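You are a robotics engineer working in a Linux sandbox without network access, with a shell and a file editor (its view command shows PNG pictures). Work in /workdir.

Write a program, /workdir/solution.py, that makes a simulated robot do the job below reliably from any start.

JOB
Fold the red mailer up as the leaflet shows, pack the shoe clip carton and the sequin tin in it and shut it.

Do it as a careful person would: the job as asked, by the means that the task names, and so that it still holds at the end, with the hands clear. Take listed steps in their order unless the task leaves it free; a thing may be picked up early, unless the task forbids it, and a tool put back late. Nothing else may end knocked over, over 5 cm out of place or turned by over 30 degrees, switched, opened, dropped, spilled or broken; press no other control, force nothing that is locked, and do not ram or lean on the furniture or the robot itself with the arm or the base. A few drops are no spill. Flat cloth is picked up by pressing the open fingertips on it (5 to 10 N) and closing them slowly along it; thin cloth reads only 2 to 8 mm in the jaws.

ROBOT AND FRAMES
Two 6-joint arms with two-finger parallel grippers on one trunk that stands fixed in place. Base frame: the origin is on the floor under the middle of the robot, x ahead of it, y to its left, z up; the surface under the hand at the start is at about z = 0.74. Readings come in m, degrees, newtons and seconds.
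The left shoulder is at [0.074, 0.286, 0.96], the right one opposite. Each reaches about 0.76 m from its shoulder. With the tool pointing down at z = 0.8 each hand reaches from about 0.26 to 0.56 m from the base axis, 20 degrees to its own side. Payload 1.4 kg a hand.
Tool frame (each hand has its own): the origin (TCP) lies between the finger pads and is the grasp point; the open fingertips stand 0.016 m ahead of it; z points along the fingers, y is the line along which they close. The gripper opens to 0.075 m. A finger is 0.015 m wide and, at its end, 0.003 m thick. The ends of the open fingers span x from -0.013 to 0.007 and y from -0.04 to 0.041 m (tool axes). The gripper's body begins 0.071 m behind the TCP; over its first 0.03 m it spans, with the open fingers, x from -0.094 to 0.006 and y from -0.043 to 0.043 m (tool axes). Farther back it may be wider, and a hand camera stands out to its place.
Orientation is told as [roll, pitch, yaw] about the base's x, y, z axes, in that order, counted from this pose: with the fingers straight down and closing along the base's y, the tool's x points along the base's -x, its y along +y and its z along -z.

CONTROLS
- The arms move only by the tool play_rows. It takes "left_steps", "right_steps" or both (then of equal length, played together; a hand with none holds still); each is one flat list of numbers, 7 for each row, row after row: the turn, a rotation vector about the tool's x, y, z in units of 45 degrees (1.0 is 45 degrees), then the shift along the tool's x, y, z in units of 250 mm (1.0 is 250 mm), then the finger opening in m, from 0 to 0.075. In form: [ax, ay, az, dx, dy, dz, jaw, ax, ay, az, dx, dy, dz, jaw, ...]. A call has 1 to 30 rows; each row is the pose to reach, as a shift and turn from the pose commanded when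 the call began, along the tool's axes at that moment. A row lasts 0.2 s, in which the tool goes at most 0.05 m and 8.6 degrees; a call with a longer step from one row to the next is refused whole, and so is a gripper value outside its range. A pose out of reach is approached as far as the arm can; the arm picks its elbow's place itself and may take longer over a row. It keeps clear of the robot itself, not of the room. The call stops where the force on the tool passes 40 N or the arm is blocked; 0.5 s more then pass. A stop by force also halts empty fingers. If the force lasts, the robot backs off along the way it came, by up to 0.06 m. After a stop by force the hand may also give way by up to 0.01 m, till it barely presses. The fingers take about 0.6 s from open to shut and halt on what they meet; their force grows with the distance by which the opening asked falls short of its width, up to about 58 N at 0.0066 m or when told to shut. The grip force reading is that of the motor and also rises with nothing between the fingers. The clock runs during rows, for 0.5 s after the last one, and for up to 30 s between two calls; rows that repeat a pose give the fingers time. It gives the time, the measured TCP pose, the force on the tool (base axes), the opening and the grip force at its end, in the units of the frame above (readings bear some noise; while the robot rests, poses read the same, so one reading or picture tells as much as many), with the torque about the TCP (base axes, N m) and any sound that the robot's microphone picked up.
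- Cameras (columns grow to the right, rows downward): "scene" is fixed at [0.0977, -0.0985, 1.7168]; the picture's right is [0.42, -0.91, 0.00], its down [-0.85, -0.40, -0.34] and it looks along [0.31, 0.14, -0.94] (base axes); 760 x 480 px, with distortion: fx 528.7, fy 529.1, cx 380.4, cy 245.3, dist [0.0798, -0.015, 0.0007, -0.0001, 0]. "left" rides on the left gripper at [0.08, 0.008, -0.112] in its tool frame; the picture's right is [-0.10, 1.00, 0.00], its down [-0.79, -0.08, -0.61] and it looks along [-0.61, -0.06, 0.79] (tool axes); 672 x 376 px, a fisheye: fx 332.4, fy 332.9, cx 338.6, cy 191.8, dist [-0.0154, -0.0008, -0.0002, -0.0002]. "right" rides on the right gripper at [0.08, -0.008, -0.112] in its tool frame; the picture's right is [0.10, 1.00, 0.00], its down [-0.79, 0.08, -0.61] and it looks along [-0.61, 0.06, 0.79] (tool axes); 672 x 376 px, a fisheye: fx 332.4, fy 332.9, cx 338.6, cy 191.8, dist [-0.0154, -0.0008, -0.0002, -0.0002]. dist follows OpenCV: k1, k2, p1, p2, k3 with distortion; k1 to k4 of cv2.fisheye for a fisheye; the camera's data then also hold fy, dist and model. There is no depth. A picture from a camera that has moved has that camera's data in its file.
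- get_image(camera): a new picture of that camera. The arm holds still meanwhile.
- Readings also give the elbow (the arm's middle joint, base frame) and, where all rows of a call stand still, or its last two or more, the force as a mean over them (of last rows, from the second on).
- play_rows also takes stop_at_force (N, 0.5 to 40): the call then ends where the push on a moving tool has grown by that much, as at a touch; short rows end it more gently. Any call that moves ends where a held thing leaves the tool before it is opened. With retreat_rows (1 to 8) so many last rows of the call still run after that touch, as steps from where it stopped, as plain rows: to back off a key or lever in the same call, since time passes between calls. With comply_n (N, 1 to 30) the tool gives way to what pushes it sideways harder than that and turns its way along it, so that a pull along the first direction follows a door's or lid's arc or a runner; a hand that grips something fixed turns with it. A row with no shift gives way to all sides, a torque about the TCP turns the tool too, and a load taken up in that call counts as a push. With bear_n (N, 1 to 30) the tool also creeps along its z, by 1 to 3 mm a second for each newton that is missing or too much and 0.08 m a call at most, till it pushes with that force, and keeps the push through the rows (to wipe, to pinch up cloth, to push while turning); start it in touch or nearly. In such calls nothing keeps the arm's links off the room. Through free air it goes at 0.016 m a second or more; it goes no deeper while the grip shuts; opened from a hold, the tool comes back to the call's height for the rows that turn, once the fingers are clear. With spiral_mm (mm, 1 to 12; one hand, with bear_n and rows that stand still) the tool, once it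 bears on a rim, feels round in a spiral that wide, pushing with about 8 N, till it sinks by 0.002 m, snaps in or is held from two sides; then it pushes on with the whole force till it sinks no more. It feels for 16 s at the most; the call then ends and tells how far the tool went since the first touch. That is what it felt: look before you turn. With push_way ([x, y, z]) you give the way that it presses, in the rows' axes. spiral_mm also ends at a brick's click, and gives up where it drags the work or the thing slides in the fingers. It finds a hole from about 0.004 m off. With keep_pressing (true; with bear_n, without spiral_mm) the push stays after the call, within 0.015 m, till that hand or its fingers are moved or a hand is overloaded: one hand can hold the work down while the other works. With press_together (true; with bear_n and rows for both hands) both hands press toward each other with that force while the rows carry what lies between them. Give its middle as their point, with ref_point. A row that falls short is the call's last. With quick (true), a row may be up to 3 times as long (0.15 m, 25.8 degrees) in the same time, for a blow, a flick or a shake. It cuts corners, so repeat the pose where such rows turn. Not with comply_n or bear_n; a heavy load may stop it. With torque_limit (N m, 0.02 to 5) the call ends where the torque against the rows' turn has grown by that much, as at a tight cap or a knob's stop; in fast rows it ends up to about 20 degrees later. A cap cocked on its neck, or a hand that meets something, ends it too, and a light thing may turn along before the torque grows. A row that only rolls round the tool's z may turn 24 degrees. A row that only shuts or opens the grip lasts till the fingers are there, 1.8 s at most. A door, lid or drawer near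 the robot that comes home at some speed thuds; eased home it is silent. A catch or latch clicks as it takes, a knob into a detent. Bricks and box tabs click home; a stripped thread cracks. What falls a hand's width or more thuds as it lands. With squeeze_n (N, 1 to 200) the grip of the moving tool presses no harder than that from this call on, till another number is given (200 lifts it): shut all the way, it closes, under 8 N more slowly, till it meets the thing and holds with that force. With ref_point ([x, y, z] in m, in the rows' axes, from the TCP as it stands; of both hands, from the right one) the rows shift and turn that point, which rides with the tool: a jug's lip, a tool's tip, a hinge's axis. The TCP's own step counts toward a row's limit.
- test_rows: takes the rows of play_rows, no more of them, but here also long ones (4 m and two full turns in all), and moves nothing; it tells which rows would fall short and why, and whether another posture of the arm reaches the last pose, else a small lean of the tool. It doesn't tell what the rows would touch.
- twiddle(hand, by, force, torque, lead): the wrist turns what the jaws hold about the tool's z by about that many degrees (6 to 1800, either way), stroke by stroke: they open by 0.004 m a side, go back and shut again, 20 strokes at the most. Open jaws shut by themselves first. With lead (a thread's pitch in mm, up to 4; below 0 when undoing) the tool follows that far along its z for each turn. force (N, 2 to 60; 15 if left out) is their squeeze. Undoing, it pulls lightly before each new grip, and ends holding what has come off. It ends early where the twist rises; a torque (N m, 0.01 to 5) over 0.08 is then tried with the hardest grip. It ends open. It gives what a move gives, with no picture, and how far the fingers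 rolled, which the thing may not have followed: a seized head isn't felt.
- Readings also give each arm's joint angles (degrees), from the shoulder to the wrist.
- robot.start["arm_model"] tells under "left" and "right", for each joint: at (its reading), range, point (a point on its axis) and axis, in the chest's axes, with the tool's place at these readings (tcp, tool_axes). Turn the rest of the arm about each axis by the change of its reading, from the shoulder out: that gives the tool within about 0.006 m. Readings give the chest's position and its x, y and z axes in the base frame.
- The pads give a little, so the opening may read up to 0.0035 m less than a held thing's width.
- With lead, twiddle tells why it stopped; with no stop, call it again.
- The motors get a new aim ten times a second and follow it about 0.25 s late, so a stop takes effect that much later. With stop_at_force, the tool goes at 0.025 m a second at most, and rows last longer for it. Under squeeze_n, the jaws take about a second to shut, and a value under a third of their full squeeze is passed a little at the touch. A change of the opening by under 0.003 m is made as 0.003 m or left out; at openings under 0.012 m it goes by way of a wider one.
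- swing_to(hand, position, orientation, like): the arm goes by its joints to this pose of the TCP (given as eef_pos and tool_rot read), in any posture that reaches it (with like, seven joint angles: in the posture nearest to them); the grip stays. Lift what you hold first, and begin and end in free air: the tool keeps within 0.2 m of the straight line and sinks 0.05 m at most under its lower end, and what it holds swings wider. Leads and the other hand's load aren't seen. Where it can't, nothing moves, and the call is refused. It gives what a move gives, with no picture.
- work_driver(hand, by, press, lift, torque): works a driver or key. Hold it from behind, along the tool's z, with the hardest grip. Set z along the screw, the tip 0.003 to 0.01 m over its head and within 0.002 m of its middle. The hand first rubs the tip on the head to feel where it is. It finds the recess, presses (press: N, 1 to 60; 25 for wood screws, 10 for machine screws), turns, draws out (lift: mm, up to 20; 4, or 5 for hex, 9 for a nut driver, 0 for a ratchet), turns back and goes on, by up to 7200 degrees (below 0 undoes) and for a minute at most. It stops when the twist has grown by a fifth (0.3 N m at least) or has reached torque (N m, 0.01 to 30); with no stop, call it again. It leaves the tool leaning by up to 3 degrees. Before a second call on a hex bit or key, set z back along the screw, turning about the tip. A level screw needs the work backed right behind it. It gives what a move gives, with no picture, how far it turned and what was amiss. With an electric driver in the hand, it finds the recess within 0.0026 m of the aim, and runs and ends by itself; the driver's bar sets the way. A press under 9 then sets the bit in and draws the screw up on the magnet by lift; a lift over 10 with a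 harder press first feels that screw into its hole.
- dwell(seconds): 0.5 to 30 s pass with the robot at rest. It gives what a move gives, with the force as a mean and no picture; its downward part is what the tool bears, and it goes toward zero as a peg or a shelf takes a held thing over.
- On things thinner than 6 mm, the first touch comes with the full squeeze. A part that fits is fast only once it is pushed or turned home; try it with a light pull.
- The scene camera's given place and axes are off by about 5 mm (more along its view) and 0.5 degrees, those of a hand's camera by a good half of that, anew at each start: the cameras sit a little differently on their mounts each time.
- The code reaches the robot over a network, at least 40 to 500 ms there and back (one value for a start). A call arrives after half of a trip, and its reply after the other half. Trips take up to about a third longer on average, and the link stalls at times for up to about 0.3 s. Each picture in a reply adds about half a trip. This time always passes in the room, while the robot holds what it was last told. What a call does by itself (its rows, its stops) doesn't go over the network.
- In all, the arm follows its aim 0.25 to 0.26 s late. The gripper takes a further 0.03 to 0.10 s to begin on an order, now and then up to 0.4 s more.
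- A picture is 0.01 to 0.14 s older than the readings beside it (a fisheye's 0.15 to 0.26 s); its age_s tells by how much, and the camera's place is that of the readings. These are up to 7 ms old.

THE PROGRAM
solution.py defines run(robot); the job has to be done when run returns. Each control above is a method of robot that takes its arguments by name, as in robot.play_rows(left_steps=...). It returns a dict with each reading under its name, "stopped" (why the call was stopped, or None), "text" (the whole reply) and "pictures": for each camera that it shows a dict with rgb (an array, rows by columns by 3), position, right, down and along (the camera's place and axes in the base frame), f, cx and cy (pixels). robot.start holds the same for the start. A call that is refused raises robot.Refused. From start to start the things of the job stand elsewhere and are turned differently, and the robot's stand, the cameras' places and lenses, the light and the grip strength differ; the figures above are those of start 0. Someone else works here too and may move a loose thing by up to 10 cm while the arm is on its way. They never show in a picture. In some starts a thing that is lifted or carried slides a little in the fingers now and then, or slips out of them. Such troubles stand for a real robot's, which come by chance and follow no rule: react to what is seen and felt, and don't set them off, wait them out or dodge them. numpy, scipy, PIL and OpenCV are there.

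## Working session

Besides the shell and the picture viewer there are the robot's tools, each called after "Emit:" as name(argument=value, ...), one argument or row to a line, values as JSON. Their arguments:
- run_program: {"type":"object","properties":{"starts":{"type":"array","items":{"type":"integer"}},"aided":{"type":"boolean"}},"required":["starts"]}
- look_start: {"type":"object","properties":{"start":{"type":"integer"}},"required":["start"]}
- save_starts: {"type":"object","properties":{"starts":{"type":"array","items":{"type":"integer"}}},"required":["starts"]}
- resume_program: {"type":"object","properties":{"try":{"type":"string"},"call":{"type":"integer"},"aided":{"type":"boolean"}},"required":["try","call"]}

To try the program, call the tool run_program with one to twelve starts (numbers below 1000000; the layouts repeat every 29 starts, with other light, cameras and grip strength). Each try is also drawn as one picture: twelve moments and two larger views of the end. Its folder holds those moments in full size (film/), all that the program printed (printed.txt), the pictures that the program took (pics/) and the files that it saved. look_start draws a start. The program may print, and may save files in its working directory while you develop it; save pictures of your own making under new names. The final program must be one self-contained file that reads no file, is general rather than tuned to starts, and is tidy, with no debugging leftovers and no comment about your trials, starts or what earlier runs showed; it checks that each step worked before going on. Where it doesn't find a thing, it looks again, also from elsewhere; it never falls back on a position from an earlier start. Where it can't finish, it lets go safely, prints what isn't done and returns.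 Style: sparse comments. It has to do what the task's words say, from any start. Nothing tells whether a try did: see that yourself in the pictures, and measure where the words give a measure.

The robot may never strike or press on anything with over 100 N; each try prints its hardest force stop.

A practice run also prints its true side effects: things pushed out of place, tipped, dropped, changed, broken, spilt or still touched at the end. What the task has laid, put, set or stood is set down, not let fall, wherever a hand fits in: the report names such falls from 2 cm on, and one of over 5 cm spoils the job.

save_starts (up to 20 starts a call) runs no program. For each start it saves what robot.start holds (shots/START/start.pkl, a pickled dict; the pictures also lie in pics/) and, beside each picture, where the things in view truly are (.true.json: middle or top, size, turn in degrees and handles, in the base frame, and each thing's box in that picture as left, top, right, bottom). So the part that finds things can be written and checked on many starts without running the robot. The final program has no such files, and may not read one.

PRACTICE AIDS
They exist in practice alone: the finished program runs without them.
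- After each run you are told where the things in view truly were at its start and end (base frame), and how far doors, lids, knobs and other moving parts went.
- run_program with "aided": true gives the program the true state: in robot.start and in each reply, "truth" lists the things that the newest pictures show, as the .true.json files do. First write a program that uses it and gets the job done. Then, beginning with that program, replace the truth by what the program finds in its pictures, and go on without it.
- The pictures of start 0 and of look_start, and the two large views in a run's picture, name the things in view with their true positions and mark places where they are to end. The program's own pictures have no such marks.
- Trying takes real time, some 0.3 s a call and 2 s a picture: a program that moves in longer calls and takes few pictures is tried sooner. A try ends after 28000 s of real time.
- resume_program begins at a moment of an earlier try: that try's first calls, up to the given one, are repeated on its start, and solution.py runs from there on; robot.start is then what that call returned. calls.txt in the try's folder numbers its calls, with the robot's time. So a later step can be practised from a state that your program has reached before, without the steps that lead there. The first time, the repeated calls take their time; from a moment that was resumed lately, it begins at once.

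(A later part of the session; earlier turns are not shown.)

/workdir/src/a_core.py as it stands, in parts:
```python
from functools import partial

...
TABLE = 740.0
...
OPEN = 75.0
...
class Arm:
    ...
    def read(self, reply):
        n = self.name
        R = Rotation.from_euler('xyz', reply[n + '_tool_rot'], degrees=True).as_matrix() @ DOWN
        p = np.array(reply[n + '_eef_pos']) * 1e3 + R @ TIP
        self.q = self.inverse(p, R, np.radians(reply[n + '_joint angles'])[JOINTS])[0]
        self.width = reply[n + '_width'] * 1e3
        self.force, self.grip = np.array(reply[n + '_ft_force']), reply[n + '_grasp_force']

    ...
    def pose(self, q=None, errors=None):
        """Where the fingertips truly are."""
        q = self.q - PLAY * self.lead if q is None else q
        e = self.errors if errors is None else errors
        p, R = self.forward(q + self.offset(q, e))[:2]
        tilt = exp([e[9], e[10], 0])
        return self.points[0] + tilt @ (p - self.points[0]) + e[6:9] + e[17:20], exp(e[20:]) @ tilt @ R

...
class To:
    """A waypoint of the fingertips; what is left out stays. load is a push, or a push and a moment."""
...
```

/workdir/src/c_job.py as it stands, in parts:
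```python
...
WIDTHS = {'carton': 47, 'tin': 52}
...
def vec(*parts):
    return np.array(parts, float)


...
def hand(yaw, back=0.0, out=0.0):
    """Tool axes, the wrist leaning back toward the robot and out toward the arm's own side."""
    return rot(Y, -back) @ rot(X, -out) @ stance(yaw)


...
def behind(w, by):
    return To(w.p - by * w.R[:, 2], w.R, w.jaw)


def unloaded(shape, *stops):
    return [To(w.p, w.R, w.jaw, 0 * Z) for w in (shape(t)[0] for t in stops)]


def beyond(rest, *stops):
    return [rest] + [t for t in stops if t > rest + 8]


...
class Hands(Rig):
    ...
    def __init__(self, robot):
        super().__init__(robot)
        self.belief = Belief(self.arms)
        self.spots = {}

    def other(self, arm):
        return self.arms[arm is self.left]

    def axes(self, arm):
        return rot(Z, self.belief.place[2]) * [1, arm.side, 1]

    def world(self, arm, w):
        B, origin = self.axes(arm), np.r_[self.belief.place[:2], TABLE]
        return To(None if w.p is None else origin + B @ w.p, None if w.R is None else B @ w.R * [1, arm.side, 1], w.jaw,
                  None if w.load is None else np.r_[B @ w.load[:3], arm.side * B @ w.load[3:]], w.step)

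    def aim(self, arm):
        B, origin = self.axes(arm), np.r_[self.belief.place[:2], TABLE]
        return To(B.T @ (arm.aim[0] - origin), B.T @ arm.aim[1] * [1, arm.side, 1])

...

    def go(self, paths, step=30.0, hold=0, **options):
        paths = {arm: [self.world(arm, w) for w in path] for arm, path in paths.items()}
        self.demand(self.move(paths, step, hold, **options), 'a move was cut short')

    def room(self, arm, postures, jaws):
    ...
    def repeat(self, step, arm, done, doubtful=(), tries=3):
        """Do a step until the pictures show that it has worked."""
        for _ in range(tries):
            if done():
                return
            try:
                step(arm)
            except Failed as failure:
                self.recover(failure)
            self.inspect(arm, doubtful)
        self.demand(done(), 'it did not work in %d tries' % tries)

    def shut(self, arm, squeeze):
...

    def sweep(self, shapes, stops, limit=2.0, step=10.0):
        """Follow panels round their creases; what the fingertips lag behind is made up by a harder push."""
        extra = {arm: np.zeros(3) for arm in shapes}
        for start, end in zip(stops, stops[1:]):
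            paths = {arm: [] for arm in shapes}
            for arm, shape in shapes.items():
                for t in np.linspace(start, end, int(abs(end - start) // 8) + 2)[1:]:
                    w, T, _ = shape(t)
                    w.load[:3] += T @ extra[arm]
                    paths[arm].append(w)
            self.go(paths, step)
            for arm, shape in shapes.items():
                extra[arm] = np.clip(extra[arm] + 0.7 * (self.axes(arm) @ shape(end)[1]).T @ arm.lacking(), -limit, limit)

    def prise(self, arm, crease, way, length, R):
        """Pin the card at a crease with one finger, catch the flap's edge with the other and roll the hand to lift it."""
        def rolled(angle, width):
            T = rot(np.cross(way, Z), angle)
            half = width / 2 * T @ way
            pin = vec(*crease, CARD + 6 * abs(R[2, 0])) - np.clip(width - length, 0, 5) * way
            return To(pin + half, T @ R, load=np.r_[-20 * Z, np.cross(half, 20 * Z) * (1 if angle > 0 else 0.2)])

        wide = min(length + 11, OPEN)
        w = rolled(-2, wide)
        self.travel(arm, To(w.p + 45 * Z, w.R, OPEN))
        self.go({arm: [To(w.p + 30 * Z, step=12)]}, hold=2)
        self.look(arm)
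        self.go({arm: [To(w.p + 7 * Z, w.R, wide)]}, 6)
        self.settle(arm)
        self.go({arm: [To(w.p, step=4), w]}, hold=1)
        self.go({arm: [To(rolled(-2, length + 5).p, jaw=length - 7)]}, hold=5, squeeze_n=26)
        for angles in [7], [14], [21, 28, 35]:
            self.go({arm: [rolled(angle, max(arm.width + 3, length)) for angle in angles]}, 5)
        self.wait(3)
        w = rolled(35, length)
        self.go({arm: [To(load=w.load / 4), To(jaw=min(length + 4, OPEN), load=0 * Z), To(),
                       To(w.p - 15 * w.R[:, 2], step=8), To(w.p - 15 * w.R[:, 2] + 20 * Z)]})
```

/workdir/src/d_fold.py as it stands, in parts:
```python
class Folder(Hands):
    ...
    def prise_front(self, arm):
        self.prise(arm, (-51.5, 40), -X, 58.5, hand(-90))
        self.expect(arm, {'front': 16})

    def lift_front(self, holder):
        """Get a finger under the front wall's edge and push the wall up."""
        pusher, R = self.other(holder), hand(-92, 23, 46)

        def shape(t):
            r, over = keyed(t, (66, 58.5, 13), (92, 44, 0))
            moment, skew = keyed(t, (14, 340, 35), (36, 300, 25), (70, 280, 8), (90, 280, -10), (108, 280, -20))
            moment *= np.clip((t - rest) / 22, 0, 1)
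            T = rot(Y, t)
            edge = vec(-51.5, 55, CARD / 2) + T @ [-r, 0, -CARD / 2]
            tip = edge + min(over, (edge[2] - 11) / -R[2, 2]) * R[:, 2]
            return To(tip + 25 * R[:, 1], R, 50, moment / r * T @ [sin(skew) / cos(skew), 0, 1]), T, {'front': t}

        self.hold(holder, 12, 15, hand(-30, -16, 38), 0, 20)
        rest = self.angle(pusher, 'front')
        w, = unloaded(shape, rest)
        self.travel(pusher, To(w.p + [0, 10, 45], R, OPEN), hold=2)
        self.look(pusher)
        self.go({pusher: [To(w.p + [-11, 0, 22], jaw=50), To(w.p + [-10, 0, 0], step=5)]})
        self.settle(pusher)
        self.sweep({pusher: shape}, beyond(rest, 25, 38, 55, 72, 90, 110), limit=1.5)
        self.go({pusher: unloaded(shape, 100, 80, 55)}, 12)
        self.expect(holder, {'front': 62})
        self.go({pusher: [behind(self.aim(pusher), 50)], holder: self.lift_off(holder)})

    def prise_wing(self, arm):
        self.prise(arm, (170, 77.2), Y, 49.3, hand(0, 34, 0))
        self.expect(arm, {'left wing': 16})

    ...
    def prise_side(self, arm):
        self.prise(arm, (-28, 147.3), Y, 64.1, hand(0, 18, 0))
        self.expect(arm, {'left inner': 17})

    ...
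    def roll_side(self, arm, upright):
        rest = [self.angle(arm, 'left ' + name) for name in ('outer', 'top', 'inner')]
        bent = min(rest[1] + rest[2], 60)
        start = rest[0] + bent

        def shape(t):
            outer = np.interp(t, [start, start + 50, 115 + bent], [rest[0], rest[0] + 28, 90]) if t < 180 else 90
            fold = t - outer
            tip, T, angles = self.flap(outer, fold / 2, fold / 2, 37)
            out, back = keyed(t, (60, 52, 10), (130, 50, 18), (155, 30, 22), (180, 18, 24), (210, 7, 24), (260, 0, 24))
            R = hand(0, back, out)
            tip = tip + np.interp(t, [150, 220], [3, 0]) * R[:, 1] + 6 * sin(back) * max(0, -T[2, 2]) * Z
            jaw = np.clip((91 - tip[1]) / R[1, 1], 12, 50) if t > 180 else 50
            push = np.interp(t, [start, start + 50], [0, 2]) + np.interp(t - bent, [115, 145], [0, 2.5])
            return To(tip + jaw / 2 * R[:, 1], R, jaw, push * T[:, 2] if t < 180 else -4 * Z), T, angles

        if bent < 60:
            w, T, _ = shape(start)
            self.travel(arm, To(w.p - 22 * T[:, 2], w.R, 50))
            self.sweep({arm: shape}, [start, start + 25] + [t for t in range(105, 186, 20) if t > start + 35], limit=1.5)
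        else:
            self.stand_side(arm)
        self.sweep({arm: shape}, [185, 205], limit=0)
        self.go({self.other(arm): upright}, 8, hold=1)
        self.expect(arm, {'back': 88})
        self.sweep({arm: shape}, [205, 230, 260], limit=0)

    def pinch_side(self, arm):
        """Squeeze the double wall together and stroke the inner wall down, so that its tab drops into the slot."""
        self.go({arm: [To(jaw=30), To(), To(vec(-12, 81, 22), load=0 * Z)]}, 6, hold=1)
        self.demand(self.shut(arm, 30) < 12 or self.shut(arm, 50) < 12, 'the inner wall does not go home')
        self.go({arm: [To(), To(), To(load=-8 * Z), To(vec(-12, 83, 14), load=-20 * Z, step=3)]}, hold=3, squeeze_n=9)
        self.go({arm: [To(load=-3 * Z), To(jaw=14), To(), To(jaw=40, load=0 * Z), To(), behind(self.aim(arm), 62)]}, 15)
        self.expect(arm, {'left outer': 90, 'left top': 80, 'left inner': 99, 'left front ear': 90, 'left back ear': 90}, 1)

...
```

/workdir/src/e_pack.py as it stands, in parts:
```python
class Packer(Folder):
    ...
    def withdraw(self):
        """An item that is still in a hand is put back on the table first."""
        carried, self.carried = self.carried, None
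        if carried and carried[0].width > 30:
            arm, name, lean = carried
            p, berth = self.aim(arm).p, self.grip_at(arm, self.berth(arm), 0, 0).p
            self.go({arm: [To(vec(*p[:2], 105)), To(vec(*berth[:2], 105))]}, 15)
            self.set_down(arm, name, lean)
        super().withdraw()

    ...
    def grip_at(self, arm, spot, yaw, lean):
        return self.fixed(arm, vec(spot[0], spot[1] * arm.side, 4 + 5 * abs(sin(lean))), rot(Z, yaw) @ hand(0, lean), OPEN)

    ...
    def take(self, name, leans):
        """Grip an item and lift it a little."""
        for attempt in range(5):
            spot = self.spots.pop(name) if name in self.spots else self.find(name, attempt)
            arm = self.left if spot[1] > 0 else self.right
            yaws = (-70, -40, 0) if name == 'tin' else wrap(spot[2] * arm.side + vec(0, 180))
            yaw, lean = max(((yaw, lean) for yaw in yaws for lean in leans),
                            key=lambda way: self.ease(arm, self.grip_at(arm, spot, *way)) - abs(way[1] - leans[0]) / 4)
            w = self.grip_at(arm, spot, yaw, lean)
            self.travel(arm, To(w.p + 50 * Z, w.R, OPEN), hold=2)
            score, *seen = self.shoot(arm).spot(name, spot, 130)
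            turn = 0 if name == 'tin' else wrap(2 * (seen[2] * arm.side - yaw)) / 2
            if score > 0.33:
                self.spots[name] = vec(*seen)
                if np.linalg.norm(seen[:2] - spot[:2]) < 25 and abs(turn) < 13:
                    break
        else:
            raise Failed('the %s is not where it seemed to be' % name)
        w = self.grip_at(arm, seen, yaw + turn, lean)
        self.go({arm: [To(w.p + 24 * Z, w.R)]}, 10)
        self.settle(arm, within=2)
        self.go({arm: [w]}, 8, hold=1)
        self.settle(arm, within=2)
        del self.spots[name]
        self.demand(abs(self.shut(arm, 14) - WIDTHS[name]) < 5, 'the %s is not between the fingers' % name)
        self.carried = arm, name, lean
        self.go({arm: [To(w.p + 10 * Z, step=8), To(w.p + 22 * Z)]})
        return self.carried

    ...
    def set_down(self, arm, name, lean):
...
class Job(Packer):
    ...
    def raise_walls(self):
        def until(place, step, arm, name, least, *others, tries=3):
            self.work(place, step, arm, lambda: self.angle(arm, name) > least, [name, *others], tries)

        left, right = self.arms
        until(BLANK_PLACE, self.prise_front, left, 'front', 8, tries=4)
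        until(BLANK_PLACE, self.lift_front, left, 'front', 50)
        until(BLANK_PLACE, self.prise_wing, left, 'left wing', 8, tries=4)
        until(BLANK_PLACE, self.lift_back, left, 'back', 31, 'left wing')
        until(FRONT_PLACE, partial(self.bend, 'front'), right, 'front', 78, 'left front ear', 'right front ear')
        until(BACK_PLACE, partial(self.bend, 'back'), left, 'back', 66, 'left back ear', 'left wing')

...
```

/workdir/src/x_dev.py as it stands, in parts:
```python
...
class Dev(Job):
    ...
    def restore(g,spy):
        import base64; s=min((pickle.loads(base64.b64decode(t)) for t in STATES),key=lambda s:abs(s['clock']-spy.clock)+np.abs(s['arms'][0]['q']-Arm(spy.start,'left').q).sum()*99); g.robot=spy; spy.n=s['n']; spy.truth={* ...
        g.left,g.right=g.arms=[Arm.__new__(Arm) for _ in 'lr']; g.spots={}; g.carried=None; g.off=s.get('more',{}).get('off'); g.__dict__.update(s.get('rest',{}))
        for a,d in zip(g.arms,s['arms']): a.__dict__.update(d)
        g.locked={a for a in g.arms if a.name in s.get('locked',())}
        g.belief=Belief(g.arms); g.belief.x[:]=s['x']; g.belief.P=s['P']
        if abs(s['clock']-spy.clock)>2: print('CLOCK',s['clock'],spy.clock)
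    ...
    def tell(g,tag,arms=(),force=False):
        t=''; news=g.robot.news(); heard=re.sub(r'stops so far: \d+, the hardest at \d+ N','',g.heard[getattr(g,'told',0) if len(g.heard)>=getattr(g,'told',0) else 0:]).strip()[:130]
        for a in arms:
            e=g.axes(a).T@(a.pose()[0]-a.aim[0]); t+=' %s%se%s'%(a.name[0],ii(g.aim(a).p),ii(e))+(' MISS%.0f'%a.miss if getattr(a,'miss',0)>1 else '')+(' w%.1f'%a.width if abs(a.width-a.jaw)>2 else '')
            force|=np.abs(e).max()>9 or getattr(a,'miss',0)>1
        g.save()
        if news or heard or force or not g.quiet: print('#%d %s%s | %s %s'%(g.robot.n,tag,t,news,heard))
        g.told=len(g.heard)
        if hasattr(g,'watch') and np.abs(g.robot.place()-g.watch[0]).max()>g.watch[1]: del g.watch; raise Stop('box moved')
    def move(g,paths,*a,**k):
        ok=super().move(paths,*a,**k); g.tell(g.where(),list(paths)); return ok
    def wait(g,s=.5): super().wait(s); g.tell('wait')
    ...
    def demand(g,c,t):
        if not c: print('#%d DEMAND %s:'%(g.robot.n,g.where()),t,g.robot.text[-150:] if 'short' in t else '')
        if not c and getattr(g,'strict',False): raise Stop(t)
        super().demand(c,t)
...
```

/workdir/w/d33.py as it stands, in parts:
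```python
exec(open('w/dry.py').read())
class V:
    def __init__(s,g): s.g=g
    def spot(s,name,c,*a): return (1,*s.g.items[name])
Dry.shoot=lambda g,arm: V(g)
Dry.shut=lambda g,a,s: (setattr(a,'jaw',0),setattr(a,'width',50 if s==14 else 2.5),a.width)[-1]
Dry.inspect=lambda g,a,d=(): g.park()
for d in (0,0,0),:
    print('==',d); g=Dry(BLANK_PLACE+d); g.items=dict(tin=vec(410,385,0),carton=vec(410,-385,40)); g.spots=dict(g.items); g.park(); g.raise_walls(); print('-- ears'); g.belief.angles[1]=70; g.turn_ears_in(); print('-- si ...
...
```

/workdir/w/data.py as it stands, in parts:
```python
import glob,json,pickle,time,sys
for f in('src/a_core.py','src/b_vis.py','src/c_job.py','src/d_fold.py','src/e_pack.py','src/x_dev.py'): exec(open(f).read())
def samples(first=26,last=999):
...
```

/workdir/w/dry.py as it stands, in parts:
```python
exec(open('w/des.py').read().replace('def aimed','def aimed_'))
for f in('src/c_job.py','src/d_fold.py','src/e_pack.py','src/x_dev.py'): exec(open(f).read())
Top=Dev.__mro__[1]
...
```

Emit:
resume_program(
  try="runs/080_start21",
  call=404,
  aided=true,
)

```text
start 21: the program ran to its end; ended at 726 s after 9 calls; force stops 0; side effects: mailer right back ear is still touched; picture: runs/088_start21/film.png
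truly, at the start (base frame, m): red mailer middle [0.487, 0.084, 0.741], turned -110.0 degrees; shoe clip carton middle [0.501, -0.304, 0.748], turned -144.0 degrees; red mailer inside top [0.491, 0.083, 0.743], turned -110.0 degrees; sequin tin middle [0.552, 0.377, 0.748], turned -61.0 degrees; red mailer right inner wall middle [0.423, -0.087, 0.741], turned to -0.0 degrees (shut 90.0, open 0.0); red mailer right front ear middle [0.375, 0.012, 0.741], turned to -0.0 degrees (shut 90.0, open 0.0); red mailer right wall top middle [0.435, -0.057, 0.741], turned to -0.0 degrees (shut 90.0, open 0.0); red mailer right outer wall middle [0.446, -0.026, 0.741], turned to -0.0 degrees (shut 90.0, open 0.0); red mailer right back ear middle [0.524, -0.044, 0.741], turned to 0.0 degrees (shut 90.0, open 0.0); red mailer front wall middle [0.412, 0.113, 0.741], turned to 0.0 degrees (shut 90.0, open 0.0); red mailer back wall middle [0.563, 0.056, 0.741], turned to -0.0 degrees (shut 90.0, open 0.0); red mailer right lid wing middle [0.603, -0.064, 0.741], turned to 0.0 degrees (shut 90.0, open 0.0); red mailer left front ear middle [0.451, 0.213, 0.741], turned to -0.0 degrees (shut 90.0, open 0.0); red mailer lid middle [0.638, 0.028, 0.741], turned to -0.0 degrees (shut 90.0, open 0.0); red mailer left outer wall middle [0.529, 0.195, 0.741], turned to -0.0 degrees (shut 90.0, open 0.0); red mailer left back ear middle [0.6, 0.157, 0.741], turned to 0.0 degrees (shut 90.0, open 0.0)
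truly, at the end (base frame, m): red mailer middle [0.443, 0.0, 0.742], turned -89.0 degrees; shoe clip carton middle [0.406, -0.382, 0.748], turned -140.0 degrees; red mailer inside top [0.447, 0.0, 0.743], turned -89.0 degrees; sequin tin middle [0.412, 0.391, 0.748], turned -61.0 degrees; red mailer left front ear middle [0.407, 0.084, 0.773], turned to 89.4 degrees (shut 90.0, open 0.0); red mailer right back ear middle [0.474, -0.084, 0.77], turned to 90.0 degrees (shut 90.0, open 0.0); red mailer left outer wall middle [0.441, 0.088, 0.771], turned to 89.8 degrees (shut 90.0, open 0.0); red mailer left inner wall middle [0.441, 0.081, 0.774], turned to 106.1 degrees (shut 90.0, open 0.0); red mailer left wall top middle [0.441, 0.085, 0.802], turned to 72.9 degrees (shut 90.0, open 0.0); red mailer right front ear middle [0.412, -0.087, 0.773], turned to 86.8 degrees (shut 90.0, open 0.0); red mailer right outer wall middle [0.446, -0.118, 0.742], turned to 0.5 degrees (shut 90.0, open 0.0); red mailer right wall top middle [0.447, -0.151, 0.742], turned to 0.2 degrees (shut 90.0, open 0.0); red mailer right lid wing middle [0.499, -0.097, 0.851], turned to 0.1 degrees (shut 90.0, open 0.0); red mailer front wall middle [0.387, -0.002, 0.77], turned to 81.7 degrees (shut 90.0, open 0.0); red mailer back wall middle [0.495, 0.001, 0.771], turned to 89.3 degrees (shut 90.0, open 0.0); red mailer right inner wall middle [0.448, -0.183, 0.742], turned to -0.1 degrees (shut 90.0, open 0.0)
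truly, parts that move: red mailer right inner wall turns from 90 (shut) to 0 (open) degrees: -0 at the start, -0.1 to -0 on the way, -0.1 at the end; red mailer right front ear turns from 90 (shut) to 0 (open) degrees: -0 at the start, -0 to 86.9 on the way, 86.8 at the end; red mailer right wall top turns from 90 (shut) to 0 (open) degrees: -0 at the start, -0 to 0.2 on the way, 0.2 at the end; red mailer right outer wall turns from 90 (shut) to 0 (open) degrees: -0 at the start, -0 to 0.5 on the way, 0.5 at the end; red mailer right back ear turns from 90 (shut) to 0 (open) degrees: 0 at the start, 0 to 91.5 on the way, 90 at the end; red mailer front wall turns from 90 (shut) to 0 (open) degrees: 0 at the start, 0 to 81.7 on the way, 81.7 at the end; red mailer back wall turns from 90 (shut) to 0 (open) degrees: -0 at the start, -0 to 89.3 on the way, 89.3 at the end; red mailer right lid wing turns from 90 (shut) to 0 (open) degrees: 0 at the start, 0 to 0.1 on the way, 0.1 at the end
#405 run l[-12 81 22]e[-7 -3 2] | fr82 ba89 lfe89 lbe89 lo89 lt80 li88 rfe87 rbe91 box[441 0 2 0] stops so far: 2
    [89.  80.4 88. ] off 18.77 gf ['2.9'] w17.5
#406 run l[-12 81 22]e[-5 0 2] | lt68 li112 box[443 0 2 0] stops so far: 2
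    [ 90.1  67.8 112.1] off 6.40 gf ['10.9'] w9.1
#407 run l[-12 81 20]e[-5 0 4] |  stops so far: 2
    [ 90.   68.3 111.7] off 6.32 gf ['10.9'] w9.1
#408 run l[-16 79 26]e[-1 3 -3] | lt74 li106 stops so far: 2 stopped in row 3 (left hand): the held thing left the tool; the commanded pose is now the measured one
#408 DEMAND run: a move was cut short 1.0, 0.0], [-0.0003, 0.0, 1.0]]
stops so far: 2
stopped in row 3 (left hand): the held thing left the tool; the commanded pose is now the measured one
    [ 90.   73.8 106.5] off 6.22 gf ['48.0'] w8.4
#409 run l[-12 81 16]e[-7 0 3] |  stops so far: 2
    [ 90.   73.9 106.3] off 6.32 gf ['47.9'] w8.4
#410 run l[-12 81 14]e[-9 1 3] |  stops so far: 2
    [ 90.1  74.1 106.2] off 6.23 gf ['48.7'] w8.4
#411 run l[-12 81 14]e[-5 0 9] |  stops so far: 2
    [ 90.   73.7 106.5] off 6.32 gf ['48.3'] w8.4
#412 run l[-12 81 14]e[-1 -1 9] |  stops so far: 2
    [ 89.9  72.9 106.1] off 7.55 gf ['0.1'] w13.6
#413 run l[-12 81 14]e[-2 0 -5] |  stops so far: 2
    [ 89.8  72.9 106.1] off 7.55 gf ['0.1'] w39.5
```

```bash
cd /workdir && head -12 src/a_core.py && python - <<'E'
def sub(p,*pairs):
    s=open(p).read()
    for a,b in pairs:
        assert s.count(a)==1,(p,a,s.count(a)); s=s.replace(a,b)
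    open(p,'w').write(s)
sub('src/c_job.py',
("""        self.spots = {}

""","""        self.spots = {}
        self.stops = 0

"""),
("""    def go(self, paths, step=30.0, hold=0, **options):
        paths = {arm: [self.world(arm, w) for w in path] for arm, path in paths.items()}
        self.demand(self.move(paths, step, hold, **options), 'a move was cut short')
""","""    def go(self, paths, step=30.0, hold=0, sliding=False, **options):
        \"\"\"Where card is meant to slide between the fingers, the stop that this may cause is no failure.\"\"\"
        paths = {arm: [self.world(arm, w) for w in path] for arm, path in paths.items()}
        whole = self.move(paths, step, hold, **options)
        self.stops += not whole
        self.demand(whole or sliding, 'a move was cut short')
"""),
("""        for _ in range(tries):
            if done():""","""        self.stops = 0
        for _ in range(tries):
            if done():"""),
("def sweep(self, shapes, stops, limit=2.0, step=10.0):","def sweep(self, shapes, stops, limit=2.0, **options):"),
("            self.go(paths, step)\n","            self.go(paths, 10, **options)\n"),
("def prise(self, arm, crease, way, length, R):","def prise(self, arm, crease, way, length, R, push):"),
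("np.r_[-20 * Z, np.cross(half, 20 * Z) *","np.r_[-push * Z, np.cross(half, push * Z) *"),
("        wide = min(length + 11, OPEN)\n","        wide, push = min(length + 11, OPEN), push * 0.87 ** self.stops\n"),
)
sub('src/d_fold.py',
("58.5, hand(-90))","58.5, hand(-90), 19)"),("49.3, hand(0, 34, 0))","49.3, hand(0, 34, 0), 16)"),("64.1, hand(0, 18, 0))","64.1, hand(0, 18, 0), 18)"),
("beyond(rest, 25, 38, 55, 72, 90, 110), limit=1.5)","beyond(rest, 25, 38, 55, 72, 86, 98), limit=1.5)"),
("unloaded(shape, 100, 80, 55)}, 12)","unloaded(shape, 90, 72, 48)}, 12)"),("{'front': 62}","{'front': 51}"),
("self.sweep({arm: shape}, [205, 230, 260], limit=0)","self.sweep({arm: shape}, [205, 230, 260], limit=0, sliding=True)"),
("""        self.go({arm: [To(jaw=30), To(), To(vec(-12, 81, 22), load=0 * Z)]}, 6, hold=1)
        self.demand(self.shut(arm, 30) < 12 or self.shut(arm, 50) < 12, 'the inner wall does not go home')
        self.go({arm: [To(), To(), To(load=-8 * Z), To(vec(-12, 83, 14), load=-20 * Z, step=3)]}, hold=3, squeeze_n=9)
        self.go({arm: [To(load=-3 * Z), To(jaw=14), To(), To(jaw=40, load=0 * Z), To(), behind(self.aim(arm), 62)]}, 15)
""","""        at = vec(-12, 81, 22)
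        self.go({arm: [To(at, hand(0, 24), 18, 0 * Z)]}, 6, hold=1, sliding=True)
        self.go({arm: [To(jaw=8.8)]}, hold=3, sliding=True, squeeze_n=200)
        self.demand(arm.width < 12, 'the inner wall does not go home')
        for push in 6, 11, 16, 21:
            self.go({arm: [To(at - push / 3 * Z, load=-push * Z)]}, hold=2, sliding=True)
            if self.axes(arm)[:, 2] @ arm.pose()[0] < TABLE + 10:
                break
        self.go({arm: [To(load=-2 * Z), To(), To(jaw=14), To(), To(jaw=40, load=0 * Z), To(), behind(To(at, hand(0, 24)), 55)]}, 15)
"""))
sub('src/d_fold.py',("if self.axes(arm)[:, 2] @ arm.pose()[0] < TABLE + 10:","if arm.pose()[0][2] < TABLE + 10:"))
sub('src/e_pack.py',
("""        if carried and carried[0].width > 30:
            arm, name, lean = carried
            p, berth = self.aim(arm).p, self.grip_at(arm, self.berth(arm), 0, 0).p
            self.go({arm: [To(vec(*p[:2], 105)), To(vec(*berth[:2], 105))]}, 15)
            self.set_down(arm, name, lean)
""","""        if carried:
            arm, name, lean = carried
            self.wait(1)
            p, berth = self.aim(arm).p, self.grip_at(arm, self.berth(arm), 0, 0).p
            height = 105 if p[2] > 40 or abs(p[1]) < 110 else p[2]
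            if arm.width > WIDTHS[name] - 6:
                with suppress(Failed):
                    self.go({arm: [To(vec(*p[:2], height)), To(vec(*berth[:2], height))]}, 15)
                    self.set_down(arm, name, lean)
"""),
("abs(self.shut(arm, 14) - WIDTHS[name]) < 5","abs(self.shut(arm, 20 if name == 'tin' else 14) - WIDTHS[name]) < 5"),
("self.lift_front, left, 'front', 50)","self.lift_front, left, 'front', 40)"))
sub('src/a_core.py',("from functools import partial","from contextlib import suppress\nfrom functools import partial"))
sub('src/x_dev.py',(r"stops so far: \d+, the hardest at \d+ N",r"stops so far: \d+(, the hardest at \d+ N)?"),("g.spots={}; g.carried=None;","g.spots={}; g.carried=None; g.stops=0;"),
("""+(' w%.1f'%a.width if abs(a.width-a.jaw)>2 else '')""","""+(' w%.1f'%a.width if abs(a.width-a.jaw)>2 else '')+(' F%.0f'%F if (F:=np.linalg.norm(eval((re.findall(a.name+r'_ft_force: (.*)',g.robot.text) or ['0'])[0])))>24 else '')"""),
("force|=np.abs(e).max()>9","force|=F>30 or np.abs(e).max()>9"))
sub('w/dry.py',("g.carried=None","g.carried=None; g.stops=0"))
E
sed -i 's/setattr(a,.width.,50 if s==14 else 2.5)/setattr(a,"width",50 if s in(14,20) else 2.5)/' w/d33.py
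sed -i "s/{'front': 51}/{'front': 42}/" src/d_fold.py; python w/d33.py 2>&1 | sed -n '1,/-- ears/p' | cut -c1-200;  sed -i "s/{'front': 42}/{'front': 50}/" src/d_fold.py
```

```text
from functools import partial

import cv2
import numpy as np
from scipy.ndimage import map_coordinates
from scipy.spatial.distance import cdist
from scipy.spatial.transform import Rotation

# Millimetres, newtons and degrees throughout; only joint vectors are in radians.
X, Y, Z = np.eye(3)
TABLE = 740.0
DOWN = np.diag([-1.0, 1.0, -1.0])
== (0, 0, 0)
prise:284 l tip-fr0
prise:286 l tip-fr0@[-79 40 4]
prise:286 l tip-fr0
prise:286 l tip-fr0@[-79 40 13]
prise:289 l tip-fr0@[-75 40 19]
lift_front:89 r body5@[-94 49 43]
  sweep25 r fr4
  sweep38 r fr4
  sweep55 r fr5
  sweep72 r fr4
  sweep86 r fr4
  sweep98 r fr7
lift_front:92 r tip-fr0@[-65 45 46]
lift_front:94 r tip-fr0@[-69 54 54]
prise:283 l tip-lid0@[170 102 5]
prise:284 l tip-lid0 tip-lw0
prise:286 l tip-lid0@[170 100 7] tip-lw0@[170 100 7]
prise:286 l tip-lid1 tip-lw0
prise:286 l tip-lid2@[170 100 15] tip-lw0@[170 100 15] ext40@[170 97 20]
prise:289 l ext35@[162 90 50] tip-lid0@[170 97 20] tip-lw0@[170 97 20]
lift_back:124 l table5@[153 135 38] lw0@[169 79 38] tip-lw0@[169 79 38]
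  sweep15 l lw0
  sweep35 l lw0
  sweep55 l lid1 lw0
  sweep78 l lid0 tu3 lw1
lift_back:128 l lw0@[100 48 97] tip-lid0@[114 46 91] lid7@[120 46 87] tip-lw0@[114 46 91]
drag:60 l tip-lo0@[0 118 3]
drag:60 r tip-ro0@[0 118 3]
  sweep24 l lw6
  sweep48 l ba6 lbe0 lw0
  sweep48 l ba6 lbe0 lw0
  sweep48 l ba6 lbe0 lw0
drag:64 l ba6@[67 103 3] lbe0@[67 103 3] lw0@[67 103 3] tip-lbe0@[67 103 3]
drag:64 r tip-ro0@[10 126 3]
  route bend:144 r n18 t0.1 room 83..-3..-3
bend:145 r J6(6)@[-83 141 46] body-5@[-83 141 46]
bend:148 r J11(6)
release:172 r rfe2@[-51 111 29] tip-rfe0@[-51 111 29]
carry:168 r fr0@[-51 35 46] tip-fr0@[-51 35 46]
carry:169 r fr0 tip-fr0
release:172 r fr0@[-55 38 46] tip-fr0@[-55 38 46]
bend:148 l lw0
bend:150 l lw0@[66 109 27]
release:172 l lbe2@[54 111 29] lw0@[54 111 29] tip-lbe0@[54 111 29]
-- ears
```

```bash
cd /workdir; wc src/*.py; cat mk; cat w/e51.py; cat w/d33.py; cat w/dry.py
```

```text
  342  2121 15655 src/a_core.py
  439  3020 22800 src/b_vis.py
  290  1739 13280 src/c_job.py
  345  2297 17234 src/d_fold.py
  320  1866 15677 src/e_pack.py
   14    42   379 src/f_run.py
  113   583  7583 src/x_dev.py
 1863 11668 92608 total
cat src/a_core.py src/b_vis.py src/c_job.py src/d_fold.py src/e_pack.py src/x_dev.py $1 > solution.py
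shift
echo "STATES=[]" >> solution.py
while [ -n "$1" ]; do echo "STATES.append('$(base64 -w0 runs/$1/state_$2.pkl)')" >> solution.py; shift; shift; done
python -m py_compile solution.py
def run(robot):
    g=Dev(robot); g.play_stages()
exec(open('w/dry.py').read())
class V:
    def __init__(s,g): s.g=g
    def spot(s,name,c,*a): return (1,*s.g.items[name])
Dry.shoot=lambda g,arm: V(g)
Dry.shut=lambda g,a,s: (setattr(a,'jaw',0),setattr(a,"width",50 if s in(14,20) else 2.5),a.width)[-1]
Dry.inspect=lambda g,a,d=(): g.park()
for d in (0,0,0),:
    print('==',d); g=Dry(BLANK_PLACE+d); g.items=dict(tin=vec(410,385,0),carton=vec(410,-385,40)); g.spots=dict(g.items); g.park(); g.raise_walls(); print('-- ears'); g.belief.angles[1]=70; g.turn_ears_in(); print('-- sides'); 
    cs=g.click_side; g.click_side=lambda a:(cs(a),g.locked.add(a)); g.fold_sides(); print('-- pack'); g.inside=lambda s:True; g.pack_items(); print('-- flaps'); g.bend_flaps(); print('-- lid'); g.shut_lid()
exec(open('w/des.py').read().replace('def aimed','def aimed_'))
for f in('src/c_job.py','src/d_fold.py','src/e_pack.py','src/x_dev.py'): exec(open(f).read())
Top=Dev.__mro__[1]
class Dry(Top):
    def __init__(g,place,lim=8,err=(5,22),**A):
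        g.arms=g.L,g.R=g.left,g.right=L,R; g.belief=Belief(g.arms); g.belief.place[:]=place; g.belief.angles[:]=ang(**A); g.lim=lim; g.c={}; g.heard=''; g.spots={}; g.locked=set(); g.carried=None; g.stops=0
        for a in g.arms:
            a.errors=np.zeros(23); a.errors[[3,6]]=err; w=To(vec(390,270*a.side,860),stance(-10*a.side,30,90*a.side)); a.aim=w.p,w.R; a.q=a.inverse(w.p,w.R,Q0)[0]; a.lead=np.zeros(6); a.jaw=a.width=75; a.load=np.zeros(6); g.c[a]=caps(a,a.q,75)
    def look(g,*a,**k): pass
    def see(g,*a,**k): return True
    def learn(g,*a): pass
    def anchor(g,*a): pass
    def shut(g,a,s): a.jaw=a.width=0; return 2.5
    def route(g,a,goal,jaw):
        t=time.time(); r=super().route(a,goal,jaw); f=sys._getframe(2)
        if f.f_code.co_name=='hold': f=f.f_back
        m=g.room(a,r[0],r[1]); print('  route %s:%d %s n%d t%.1f room %.0f..%.0f..%.0f'%(f.f_code.co_name,f.f_lineno,a.name[0],len(m),time.time()-t,m[0],m.min(),m[-1])) if time.time()-t>.8 or m.min()<5 else 0; return r
    def wait(g,*a): pass
    def settle(g,*a,**k): pass
    def demand(g,c,t):
        if not c and 'finger' not in t: print('DEMAND',t)
    def sweep(g,shapes,stops,*a,**k):
        for t in stops[1:]:
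            for arm,shape in shapes.items(): g.expect(arm,shape(t)[2])
            g.check({arm:[(*g.full(arm,shape(t)[0]),)] for arm,shape in shapes.items()},'  sweep%d'%t,True)
    def full(g,a,w): w=g.world(a,w); return w.p,w.R,w.jaw,w.load
    def move(g,paths,step=30,hold=0,**k):
        f=sys._getframe(1)
        while f.f_code.co_name in('go','hold'): f=f.f_back
        if f.f_code.co_name=='travel':
            for a,p in paths.items():
                a.aim=p[-1].p,p[-1].R; a.q=a.solve(*a.aim,HOME)[0]; a.jaw=a.width=p[-1].jaw; g.c[a]=caps(a,a.q,a.jaw)
            return True
        g.check(g.sample(paths,15),'%s:%d'%(f.f_code.co_name,f.f_lineno)); return True
    def check(g,rows,tag,contact=False):
        W={a:{} for a in rows}; n=len(next(iter(rows.values())))
        def worst(a,k,v,lim,extra=''):
            if v<lim and v<W[a].get(k,(1e9,))[0]: W[a][k]=(v,'%s%.0f%s'%(k,v,extra)+('@%s'%ii(g.aim(a).p) if n>1 else ''))
        for i in range(n):
            for a in rows:
                p,Rt,a.jaw,a.load=rows[a][i]; a.aim=p,Rt; a.width=a.jaw; q,m=a.solve(p,Rt,a.q)
                if m>1 and contact: q,m=a.solve(p,Rt,Q0)
                a.q=q; q2=q+a.torques(q,a.load)/STIFFNESS
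                mar=np.degrees(np.minimum(np.minimum(q,q2)-a.limits[:,0],a.limits[:,1]-np.maximum(q,q2)))
                worst(a,'MISS',-m,-1); worst(a,'J',mar.min(),14,'(%d)'%(mar.argmin()+1)); worst(a,'body',body(a,q),12); worst(a,'defl',-np.degrees(np.abs(q2-q)).max(),-15)
                wr=a.forward(q)[3]; worst(a,'ext',np.linalg.norm(wr[2]-wr[1])+np.linalg.norm(wr[3]-wr[2])-np.linalg.norm(wr[3]-wr[1]),50)
                g.c[a]=caps(a,q,a.jaw)
            for a in rows:
                p,Rt=a.aim; c=cloud(p,Rt,a.jaw,a.side); gp=gap(g.c[a],g.c[g.other(a)]); worst(a,'gap',gp[0],25,gp[1])
                near_=(p-c)@Rt[:,2]<=22
                for k,v in touch(c[~near_],g.belief.place,g.belief.angles).items(): worst(a,ab(k) if k not in('base','table','lid') else k,v,g.lim)
                P=a.balls(a.q,a.jaw,True); worst(a,'TUB',(np.max([P[:,2]-TABLE-92,400+P[:,1],490-P[:,0]],0)-BALLS[:,5]).min(),15); P=P[BALLS[:,0]>0]
                for k,(Rp,t) in unfold(g.belief.place,g.belief.angles).items():
                    pn=PANELS[k]; l=(P-t)@Rp; worst(a,'W-'+k[:7],(np.hypot((l@pn.normals.T-(pn.outline*pn.normals).sum(1)).max(1).clip(0),l[:,2])-BALLS[BALLS[:,0]>0,5]).min(),10)
                if not contact:
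                    for k,v in touch(c[near_],g.belief.place,g.belief.angles).items():
                        if k not in('base','table'): worst(a,'tip-'+ab(k),v,3)
        for a in rows:
            if W[a]: print(tag,a.name[0],' '.join(v[1] for v in W[a].values()))
def why(g,a,w,n=4):
    w=g.world(a,w); q,m=a.solve(w.p,w.R,HOME); c=cloud(w.p,w.R,w.jaw,a.side)
    print('miss%.0f q%s room%.0f body%.0f'%(m,ii(np.degrees(q)),g.room(a,[q],[w.jaw])[0],body(a,q)),{ab(k) if k not in('base','table') else k:v for k,v in near(c,g.belief.place,g.belief.angles,25).items()},'gap%.0f%s'%gap(caps(a,q,w.jaw),g.c[g.other(a)]))
```

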